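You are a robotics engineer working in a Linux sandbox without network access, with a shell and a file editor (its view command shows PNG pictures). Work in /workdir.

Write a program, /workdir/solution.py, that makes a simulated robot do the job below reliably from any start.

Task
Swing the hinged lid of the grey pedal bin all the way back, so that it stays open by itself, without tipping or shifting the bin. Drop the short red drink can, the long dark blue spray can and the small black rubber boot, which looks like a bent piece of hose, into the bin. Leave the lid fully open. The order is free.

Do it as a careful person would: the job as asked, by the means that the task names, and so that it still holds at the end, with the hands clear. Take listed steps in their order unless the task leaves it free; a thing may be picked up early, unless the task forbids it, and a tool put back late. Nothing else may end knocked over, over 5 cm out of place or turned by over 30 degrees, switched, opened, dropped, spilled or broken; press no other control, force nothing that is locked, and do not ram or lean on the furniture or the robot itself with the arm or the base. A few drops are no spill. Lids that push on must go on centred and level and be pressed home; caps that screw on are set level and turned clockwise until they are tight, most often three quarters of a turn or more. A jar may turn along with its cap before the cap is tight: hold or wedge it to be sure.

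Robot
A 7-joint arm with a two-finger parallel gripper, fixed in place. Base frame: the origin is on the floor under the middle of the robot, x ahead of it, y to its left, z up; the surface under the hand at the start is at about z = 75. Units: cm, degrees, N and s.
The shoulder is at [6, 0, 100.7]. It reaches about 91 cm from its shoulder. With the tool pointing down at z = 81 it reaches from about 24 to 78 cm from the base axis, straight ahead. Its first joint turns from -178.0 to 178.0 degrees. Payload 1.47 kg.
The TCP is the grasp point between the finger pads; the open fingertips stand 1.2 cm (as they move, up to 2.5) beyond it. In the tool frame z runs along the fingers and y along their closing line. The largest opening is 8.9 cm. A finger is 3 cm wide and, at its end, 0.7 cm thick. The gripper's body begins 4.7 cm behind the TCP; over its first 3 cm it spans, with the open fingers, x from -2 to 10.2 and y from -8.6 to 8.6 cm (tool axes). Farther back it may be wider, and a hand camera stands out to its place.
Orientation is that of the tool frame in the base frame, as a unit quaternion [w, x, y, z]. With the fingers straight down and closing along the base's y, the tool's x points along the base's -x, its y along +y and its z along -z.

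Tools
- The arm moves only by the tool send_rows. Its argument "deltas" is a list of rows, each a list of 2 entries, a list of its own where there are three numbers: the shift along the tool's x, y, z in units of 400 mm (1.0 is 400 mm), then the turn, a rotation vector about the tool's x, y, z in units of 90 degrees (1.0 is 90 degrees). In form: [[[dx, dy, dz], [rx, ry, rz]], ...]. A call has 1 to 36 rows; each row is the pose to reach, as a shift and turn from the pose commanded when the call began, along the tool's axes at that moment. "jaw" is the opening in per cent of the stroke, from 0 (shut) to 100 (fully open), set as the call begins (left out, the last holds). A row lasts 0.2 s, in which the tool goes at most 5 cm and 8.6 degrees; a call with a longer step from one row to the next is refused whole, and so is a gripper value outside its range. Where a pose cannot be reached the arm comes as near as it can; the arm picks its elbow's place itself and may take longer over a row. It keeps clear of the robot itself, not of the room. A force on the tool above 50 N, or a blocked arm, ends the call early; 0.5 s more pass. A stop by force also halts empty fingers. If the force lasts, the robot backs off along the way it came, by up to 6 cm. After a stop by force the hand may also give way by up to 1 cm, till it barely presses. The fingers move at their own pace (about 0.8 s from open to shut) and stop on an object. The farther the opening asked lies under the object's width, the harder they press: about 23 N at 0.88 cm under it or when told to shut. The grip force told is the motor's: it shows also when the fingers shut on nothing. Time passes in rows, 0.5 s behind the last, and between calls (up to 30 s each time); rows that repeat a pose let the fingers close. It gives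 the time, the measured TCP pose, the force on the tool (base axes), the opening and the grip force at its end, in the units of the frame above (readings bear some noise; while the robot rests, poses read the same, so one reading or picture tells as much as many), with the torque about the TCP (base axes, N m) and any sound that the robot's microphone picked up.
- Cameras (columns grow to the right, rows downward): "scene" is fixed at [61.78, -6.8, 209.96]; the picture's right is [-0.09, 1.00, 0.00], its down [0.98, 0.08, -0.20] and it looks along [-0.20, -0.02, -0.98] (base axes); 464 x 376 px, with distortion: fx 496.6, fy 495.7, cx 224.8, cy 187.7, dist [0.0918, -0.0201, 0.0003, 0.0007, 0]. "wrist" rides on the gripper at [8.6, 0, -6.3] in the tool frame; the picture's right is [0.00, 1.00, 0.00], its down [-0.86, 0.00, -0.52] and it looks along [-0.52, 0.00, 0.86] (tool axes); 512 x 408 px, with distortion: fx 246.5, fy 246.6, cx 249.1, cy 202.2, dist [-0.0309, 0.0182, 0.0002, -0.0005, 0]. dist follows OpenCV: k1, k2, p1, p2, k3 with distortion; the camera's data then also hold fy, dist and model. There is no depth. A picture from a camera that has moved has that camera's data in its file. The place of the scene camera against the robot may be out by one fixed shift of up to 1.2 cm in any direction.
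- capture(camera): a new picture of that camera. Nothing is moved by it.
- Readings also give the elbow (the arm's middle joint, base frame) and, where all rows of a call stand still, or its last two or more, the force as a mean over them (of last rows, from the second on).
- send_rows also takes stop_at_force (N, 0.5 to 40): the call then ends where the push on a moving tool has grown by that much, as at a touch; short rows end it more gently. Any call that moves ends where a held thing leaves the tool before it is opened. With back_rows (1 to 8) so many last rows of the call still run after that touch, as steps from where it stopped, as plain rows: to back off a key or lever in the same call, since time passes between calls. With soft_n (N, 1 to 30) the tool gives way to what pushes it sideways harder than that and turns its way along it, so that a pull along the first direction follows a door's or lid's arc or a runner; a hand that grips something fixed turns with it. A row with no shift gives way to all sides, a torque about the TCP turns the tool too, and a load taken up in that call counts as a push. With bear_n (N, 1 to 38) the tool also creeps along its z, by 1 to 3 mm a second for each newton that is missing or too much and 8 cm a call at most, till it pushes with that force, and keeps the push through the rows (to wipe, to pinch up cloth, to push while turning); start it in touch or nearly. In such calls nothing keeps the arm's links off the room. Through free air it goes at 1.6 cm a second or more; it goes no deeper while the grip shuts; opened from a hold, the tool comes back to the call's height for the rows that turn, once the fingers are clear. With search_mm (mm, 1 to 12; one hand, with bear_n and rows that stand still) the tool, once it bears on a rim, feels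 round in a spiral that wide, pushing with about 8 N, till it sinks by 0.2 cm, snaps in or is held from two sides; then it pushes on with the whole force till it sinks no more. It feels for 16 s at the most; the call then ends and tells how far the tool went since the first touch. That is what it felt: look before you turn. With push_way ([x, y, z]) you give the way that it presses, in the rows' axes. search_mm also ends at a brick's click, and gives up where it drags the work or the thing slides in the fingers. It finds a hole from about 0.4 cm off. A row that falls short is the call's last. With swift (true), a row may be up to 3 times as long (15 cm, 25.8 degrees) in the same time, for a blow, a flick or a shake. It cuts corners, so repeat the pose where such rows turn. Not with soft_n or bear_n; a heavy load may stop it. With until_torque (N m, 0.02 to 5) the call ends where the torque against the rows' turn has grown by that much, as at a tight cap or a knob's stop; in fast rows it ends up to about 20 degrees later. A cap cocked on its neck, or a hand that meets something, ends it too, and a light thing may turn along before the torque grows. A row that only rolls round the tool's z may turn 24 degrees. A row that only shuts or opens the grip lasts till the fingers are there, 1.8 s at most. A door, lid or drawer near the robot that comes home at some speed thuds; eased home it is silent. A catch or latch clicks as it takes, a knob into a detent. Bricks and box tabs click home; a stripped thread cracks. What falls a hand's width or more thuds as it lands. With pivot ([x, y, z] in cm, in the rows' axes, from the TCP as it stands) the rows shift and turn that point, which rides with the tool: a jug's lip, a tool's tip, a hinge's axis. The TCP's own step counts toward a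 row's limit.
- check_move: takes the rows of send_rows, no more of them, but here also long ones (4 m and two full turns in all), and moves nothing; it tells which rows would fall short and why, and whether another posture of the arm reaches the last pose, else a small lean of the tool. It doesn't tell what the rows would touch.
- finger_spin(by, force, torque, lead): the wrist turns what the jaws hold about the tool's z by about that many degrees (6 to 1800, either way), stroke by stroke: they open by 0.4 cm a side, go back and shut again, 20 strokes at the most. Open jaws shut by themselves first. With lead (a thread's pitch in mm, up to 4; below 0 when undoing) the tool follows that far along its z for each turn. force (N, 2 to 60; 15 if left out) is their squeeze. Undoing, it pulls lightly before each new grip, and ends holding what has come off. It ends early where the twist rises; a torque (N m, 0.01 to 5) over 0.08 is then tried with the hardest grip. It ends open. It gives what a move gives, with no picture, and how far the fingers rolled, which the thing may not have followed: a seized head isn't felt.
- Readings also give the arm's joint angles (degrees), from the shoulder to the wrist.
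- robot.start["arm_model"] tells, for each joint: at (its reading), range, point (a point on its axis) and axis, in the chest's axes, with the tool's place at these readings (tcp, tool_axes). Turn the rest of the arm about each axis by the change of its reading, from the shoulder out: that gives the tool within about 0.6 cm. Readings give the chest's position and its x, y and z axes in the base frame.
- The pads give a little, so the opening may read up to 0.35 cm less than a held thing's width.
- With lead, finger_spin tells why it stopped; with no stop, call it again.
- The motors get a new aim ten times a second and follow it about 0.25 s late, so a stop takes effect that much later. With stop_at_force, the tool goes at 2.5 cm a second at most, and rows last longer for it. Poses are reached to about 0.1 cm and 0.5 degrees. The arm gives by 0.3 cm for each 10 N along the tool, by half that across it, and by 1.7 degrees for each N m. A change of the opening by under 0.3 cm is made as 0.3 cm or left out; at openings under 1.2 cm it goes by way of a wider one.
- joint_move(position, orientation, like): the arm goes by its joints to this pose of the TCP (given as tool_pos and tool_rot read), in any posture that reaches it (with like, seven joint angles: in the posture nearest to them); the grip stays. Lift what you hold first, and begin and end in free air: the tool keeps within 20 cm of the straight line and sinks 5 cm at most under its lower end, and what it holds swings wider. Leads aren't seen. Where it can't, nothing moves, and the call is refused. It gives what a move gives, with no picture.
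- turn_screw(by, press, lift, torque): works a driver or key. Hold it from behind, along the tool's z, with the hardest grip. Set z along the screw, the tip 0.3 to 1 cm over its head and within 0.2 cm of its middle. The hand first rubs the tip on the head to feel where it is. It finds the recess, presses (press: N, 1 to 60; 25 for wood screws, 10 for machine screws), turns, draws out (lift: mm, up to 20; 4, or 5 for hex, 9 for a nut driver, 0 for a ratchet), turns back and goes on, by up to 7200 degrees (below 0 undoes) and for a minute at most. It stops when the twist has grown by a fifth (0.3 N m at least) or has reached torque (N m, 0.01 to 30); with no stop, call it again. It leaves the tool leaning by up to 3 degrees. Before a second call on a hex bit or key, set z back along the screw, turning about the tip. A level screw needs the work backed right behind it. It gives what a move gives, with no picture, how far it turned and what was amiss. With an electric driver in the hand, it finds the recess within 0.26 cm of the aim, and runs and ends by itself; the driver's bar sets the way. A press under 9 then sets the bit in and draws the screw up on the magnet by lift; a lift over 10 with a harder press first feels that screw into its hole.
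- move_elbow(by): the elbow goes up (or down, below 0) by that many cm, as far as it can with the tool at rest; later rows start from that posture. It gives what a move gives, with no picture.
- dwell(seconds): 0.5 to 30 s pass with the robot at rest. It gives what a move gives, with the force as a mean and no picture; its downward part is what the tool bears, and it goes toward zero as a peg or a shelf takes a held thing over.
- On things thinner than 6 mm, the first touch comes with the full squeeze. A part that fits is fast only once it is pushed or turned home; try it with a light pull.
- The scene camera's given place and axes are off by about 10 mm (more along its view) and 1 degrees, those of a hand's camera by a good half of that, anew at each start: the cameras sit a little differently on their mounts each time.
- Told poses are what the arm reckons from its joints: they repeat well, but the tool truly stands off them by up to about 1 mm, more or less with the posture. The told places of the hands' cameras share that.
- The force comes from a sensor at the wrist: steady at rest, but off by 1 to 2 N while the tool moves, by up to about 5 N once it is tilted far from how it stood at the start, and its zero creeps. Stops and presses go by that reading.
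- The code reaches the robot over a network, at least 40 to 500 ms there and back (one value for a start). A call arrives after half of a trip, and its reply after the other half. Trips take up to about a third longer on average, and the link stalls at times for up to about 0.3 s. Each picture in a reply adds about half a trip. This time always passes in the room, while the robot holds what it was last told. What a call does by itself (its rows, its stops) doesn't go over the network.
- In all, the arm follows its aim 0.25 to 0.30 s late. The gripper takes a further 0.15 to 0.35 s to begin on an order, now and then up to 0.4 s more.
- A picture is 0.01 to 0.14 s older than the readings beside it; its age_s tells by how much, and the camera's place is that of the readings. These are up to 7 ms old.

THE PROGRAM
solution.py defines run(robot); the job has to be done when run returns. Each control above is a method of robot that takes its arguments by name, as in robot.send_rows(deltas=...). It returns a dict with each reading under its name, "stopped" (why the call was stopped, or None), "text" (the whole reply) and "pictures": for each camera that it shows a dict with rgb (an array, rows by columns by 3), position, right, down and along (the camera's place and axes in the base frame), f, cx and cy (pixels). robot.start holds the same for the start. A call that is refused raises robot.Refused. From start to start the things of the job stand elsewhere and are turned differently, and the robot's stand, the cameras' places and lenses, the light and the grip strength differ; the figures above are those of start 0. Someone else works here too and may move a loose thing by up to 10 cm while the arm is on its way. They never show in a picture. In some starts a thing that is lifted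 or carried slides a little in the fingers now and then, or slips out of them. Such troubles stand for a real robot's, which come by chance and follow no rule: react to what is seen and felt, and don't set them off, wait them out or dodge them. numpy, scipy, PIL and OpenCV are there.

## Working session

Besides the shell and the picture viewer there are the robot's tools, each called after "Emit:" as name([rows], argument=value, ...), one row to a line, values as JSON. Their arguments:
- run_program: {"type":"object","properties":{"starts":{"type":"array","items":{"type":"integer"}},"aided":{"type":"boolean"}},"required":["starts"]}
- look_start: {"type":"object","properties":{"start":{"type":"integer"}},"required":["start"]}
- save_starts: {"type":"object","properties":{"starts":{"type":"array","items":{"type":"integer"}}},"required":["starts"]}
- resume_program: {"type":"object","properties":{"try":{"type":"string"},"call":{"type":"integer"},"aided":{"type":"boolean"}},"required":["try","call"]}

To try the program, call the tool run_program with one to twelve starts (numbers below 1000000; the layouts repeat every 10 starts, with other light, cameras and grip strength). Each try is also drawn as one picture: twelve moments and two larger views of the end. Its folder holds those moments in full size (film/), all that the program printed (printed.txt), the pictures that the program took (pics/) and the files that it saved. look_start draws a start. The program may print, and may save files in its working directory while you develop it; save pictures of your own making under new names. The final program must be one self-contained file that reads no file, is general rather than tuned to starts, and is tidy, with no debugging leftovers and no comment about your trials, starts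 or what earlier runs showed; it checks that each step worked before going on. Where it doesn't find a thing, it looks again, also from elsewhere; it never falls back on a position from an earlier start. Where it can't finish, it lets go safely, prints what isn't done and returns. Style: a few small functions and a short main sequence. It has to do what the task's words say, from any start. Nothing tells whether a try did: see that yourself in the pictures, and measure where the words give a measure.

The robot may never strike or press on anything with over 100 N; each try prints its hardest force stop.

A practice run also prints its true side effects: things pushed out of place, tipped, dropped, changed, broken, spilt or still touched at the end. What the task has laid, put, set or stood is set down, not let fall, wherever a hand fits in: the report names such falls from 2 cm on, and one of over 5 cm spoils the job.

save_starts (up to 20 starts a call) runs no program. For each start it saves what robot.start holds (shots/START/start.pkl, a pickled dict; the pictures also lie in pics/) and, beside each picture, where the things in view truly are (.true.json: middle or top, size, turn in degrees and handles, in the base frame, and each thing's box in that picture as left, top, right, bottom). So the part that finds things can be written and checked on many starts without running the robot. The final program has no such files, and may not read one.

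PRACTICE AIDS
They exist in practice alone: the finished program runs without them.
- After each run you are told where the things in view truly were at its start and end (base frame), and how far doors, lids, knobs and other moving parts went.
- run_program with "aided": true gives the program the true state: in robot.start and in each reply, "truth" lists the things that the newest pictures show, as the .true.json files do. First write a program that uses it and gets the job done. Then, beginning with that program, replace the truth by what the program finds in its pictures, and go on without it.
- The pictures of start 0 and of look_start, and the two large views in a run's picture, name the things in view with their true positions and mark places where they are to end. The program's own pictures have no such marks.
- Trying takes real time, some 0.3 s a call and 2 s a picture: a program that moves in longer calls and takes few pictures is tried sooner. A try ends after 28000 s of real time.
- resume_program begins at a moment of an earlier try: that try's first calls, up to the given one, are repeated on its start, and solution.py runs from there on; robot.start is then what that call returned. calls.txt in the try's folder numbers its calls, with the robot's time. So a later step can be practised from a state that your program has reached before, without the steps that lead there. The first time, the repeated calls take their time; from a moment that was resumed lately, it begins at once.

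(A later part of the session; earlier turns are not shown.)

View /workdir/runs/046_start182/film.png

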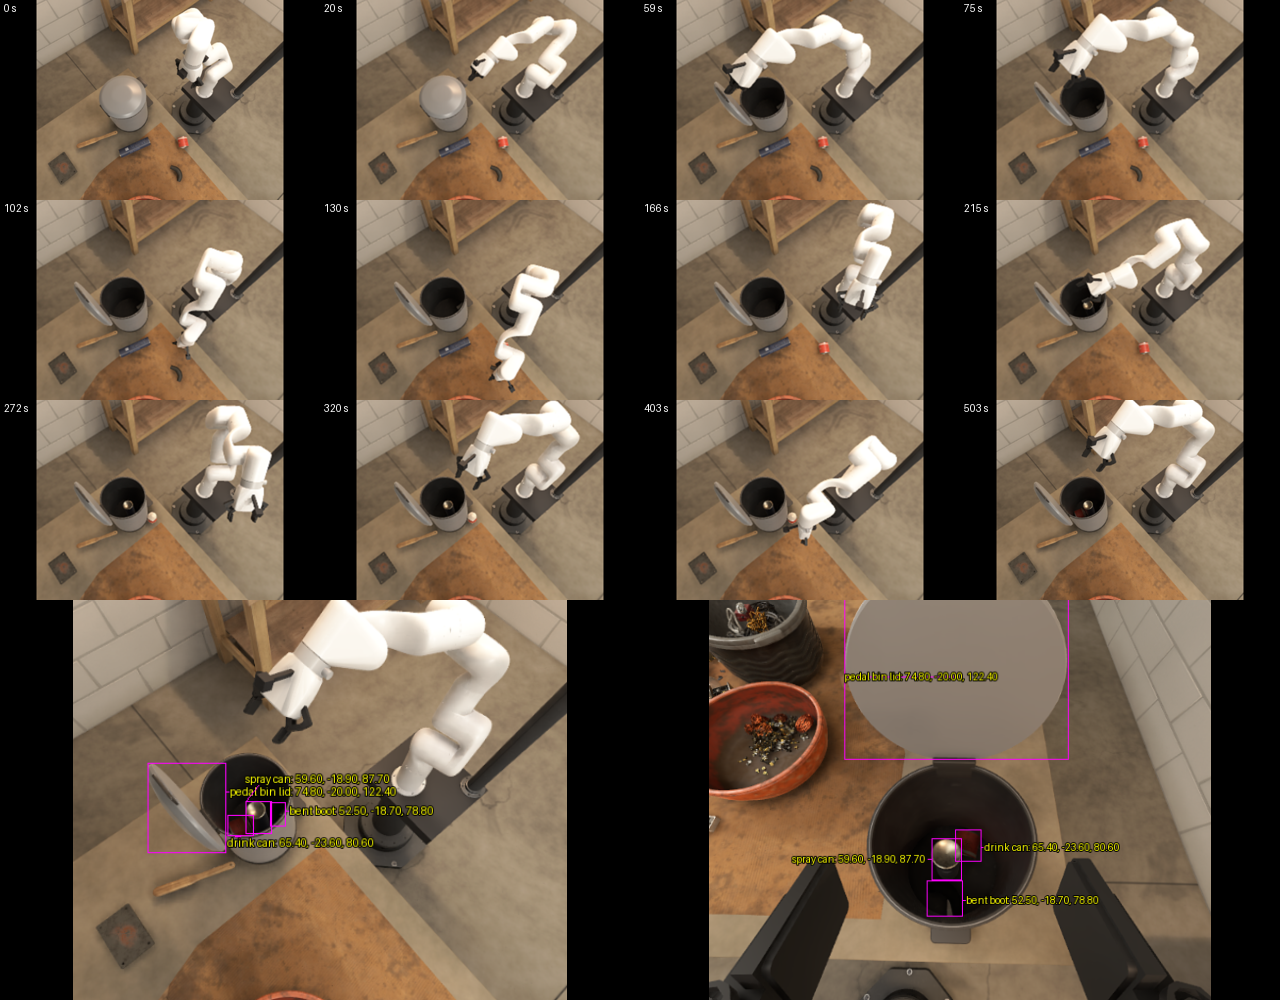

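```bash
cd /workdir; cmp solution.py tmp/solution_v7.py && echo same; grep -n 'open(\|pickle\|truth\|start[0-9]' solution.py | grep -v 'stands_open'; python3 -m pyflakes solution.py 2>&1 | head; ls runs/046_start182; ls runs/046_start182/pics | grep wrist.png | tr '\n' ' '
```

```text
same
python3.13: No module named pyflakes
calls.txt
film
film.png
pics
printed.txt
solution.py
000_wrist.png 008_wrist.png 012_wrist.png 057_wrist.png 060_wrist.png 064_wrist.png 067_wrist.png 077_wrist.png 080_wrist.png 084_wrist.png 086_wrist.png 089_wrist.png 103_wrist.png 107_wrist.png 109_wrist.png 114_wrist.png 116_wrist.png 132_wrist.png 136_wrist.png 138_wrist.png 141_wrist.png 144_wrist.png 154_wrist.png 156_wrist.png 159_wrist.png 162_wrist.png 164_wrist.png 169_wrist.png 171_wrist.png 176_wrist.png 178_wrist.png 181_wrist.png 184_wrist.png 189_wrist.png 193_wrist.png 196_wrist.png 206_wrist.png 208_wrist.png 210_wrist.png 212_wrist.png 215_wrist.png 221_wrist.png 225_wrist.png 232_wrist.png 234_wrist.png 246_wrist.png 248_wrist.png 253_wrist.png 255_wrist.png 268_wrist.png 271_wrist.png 
```

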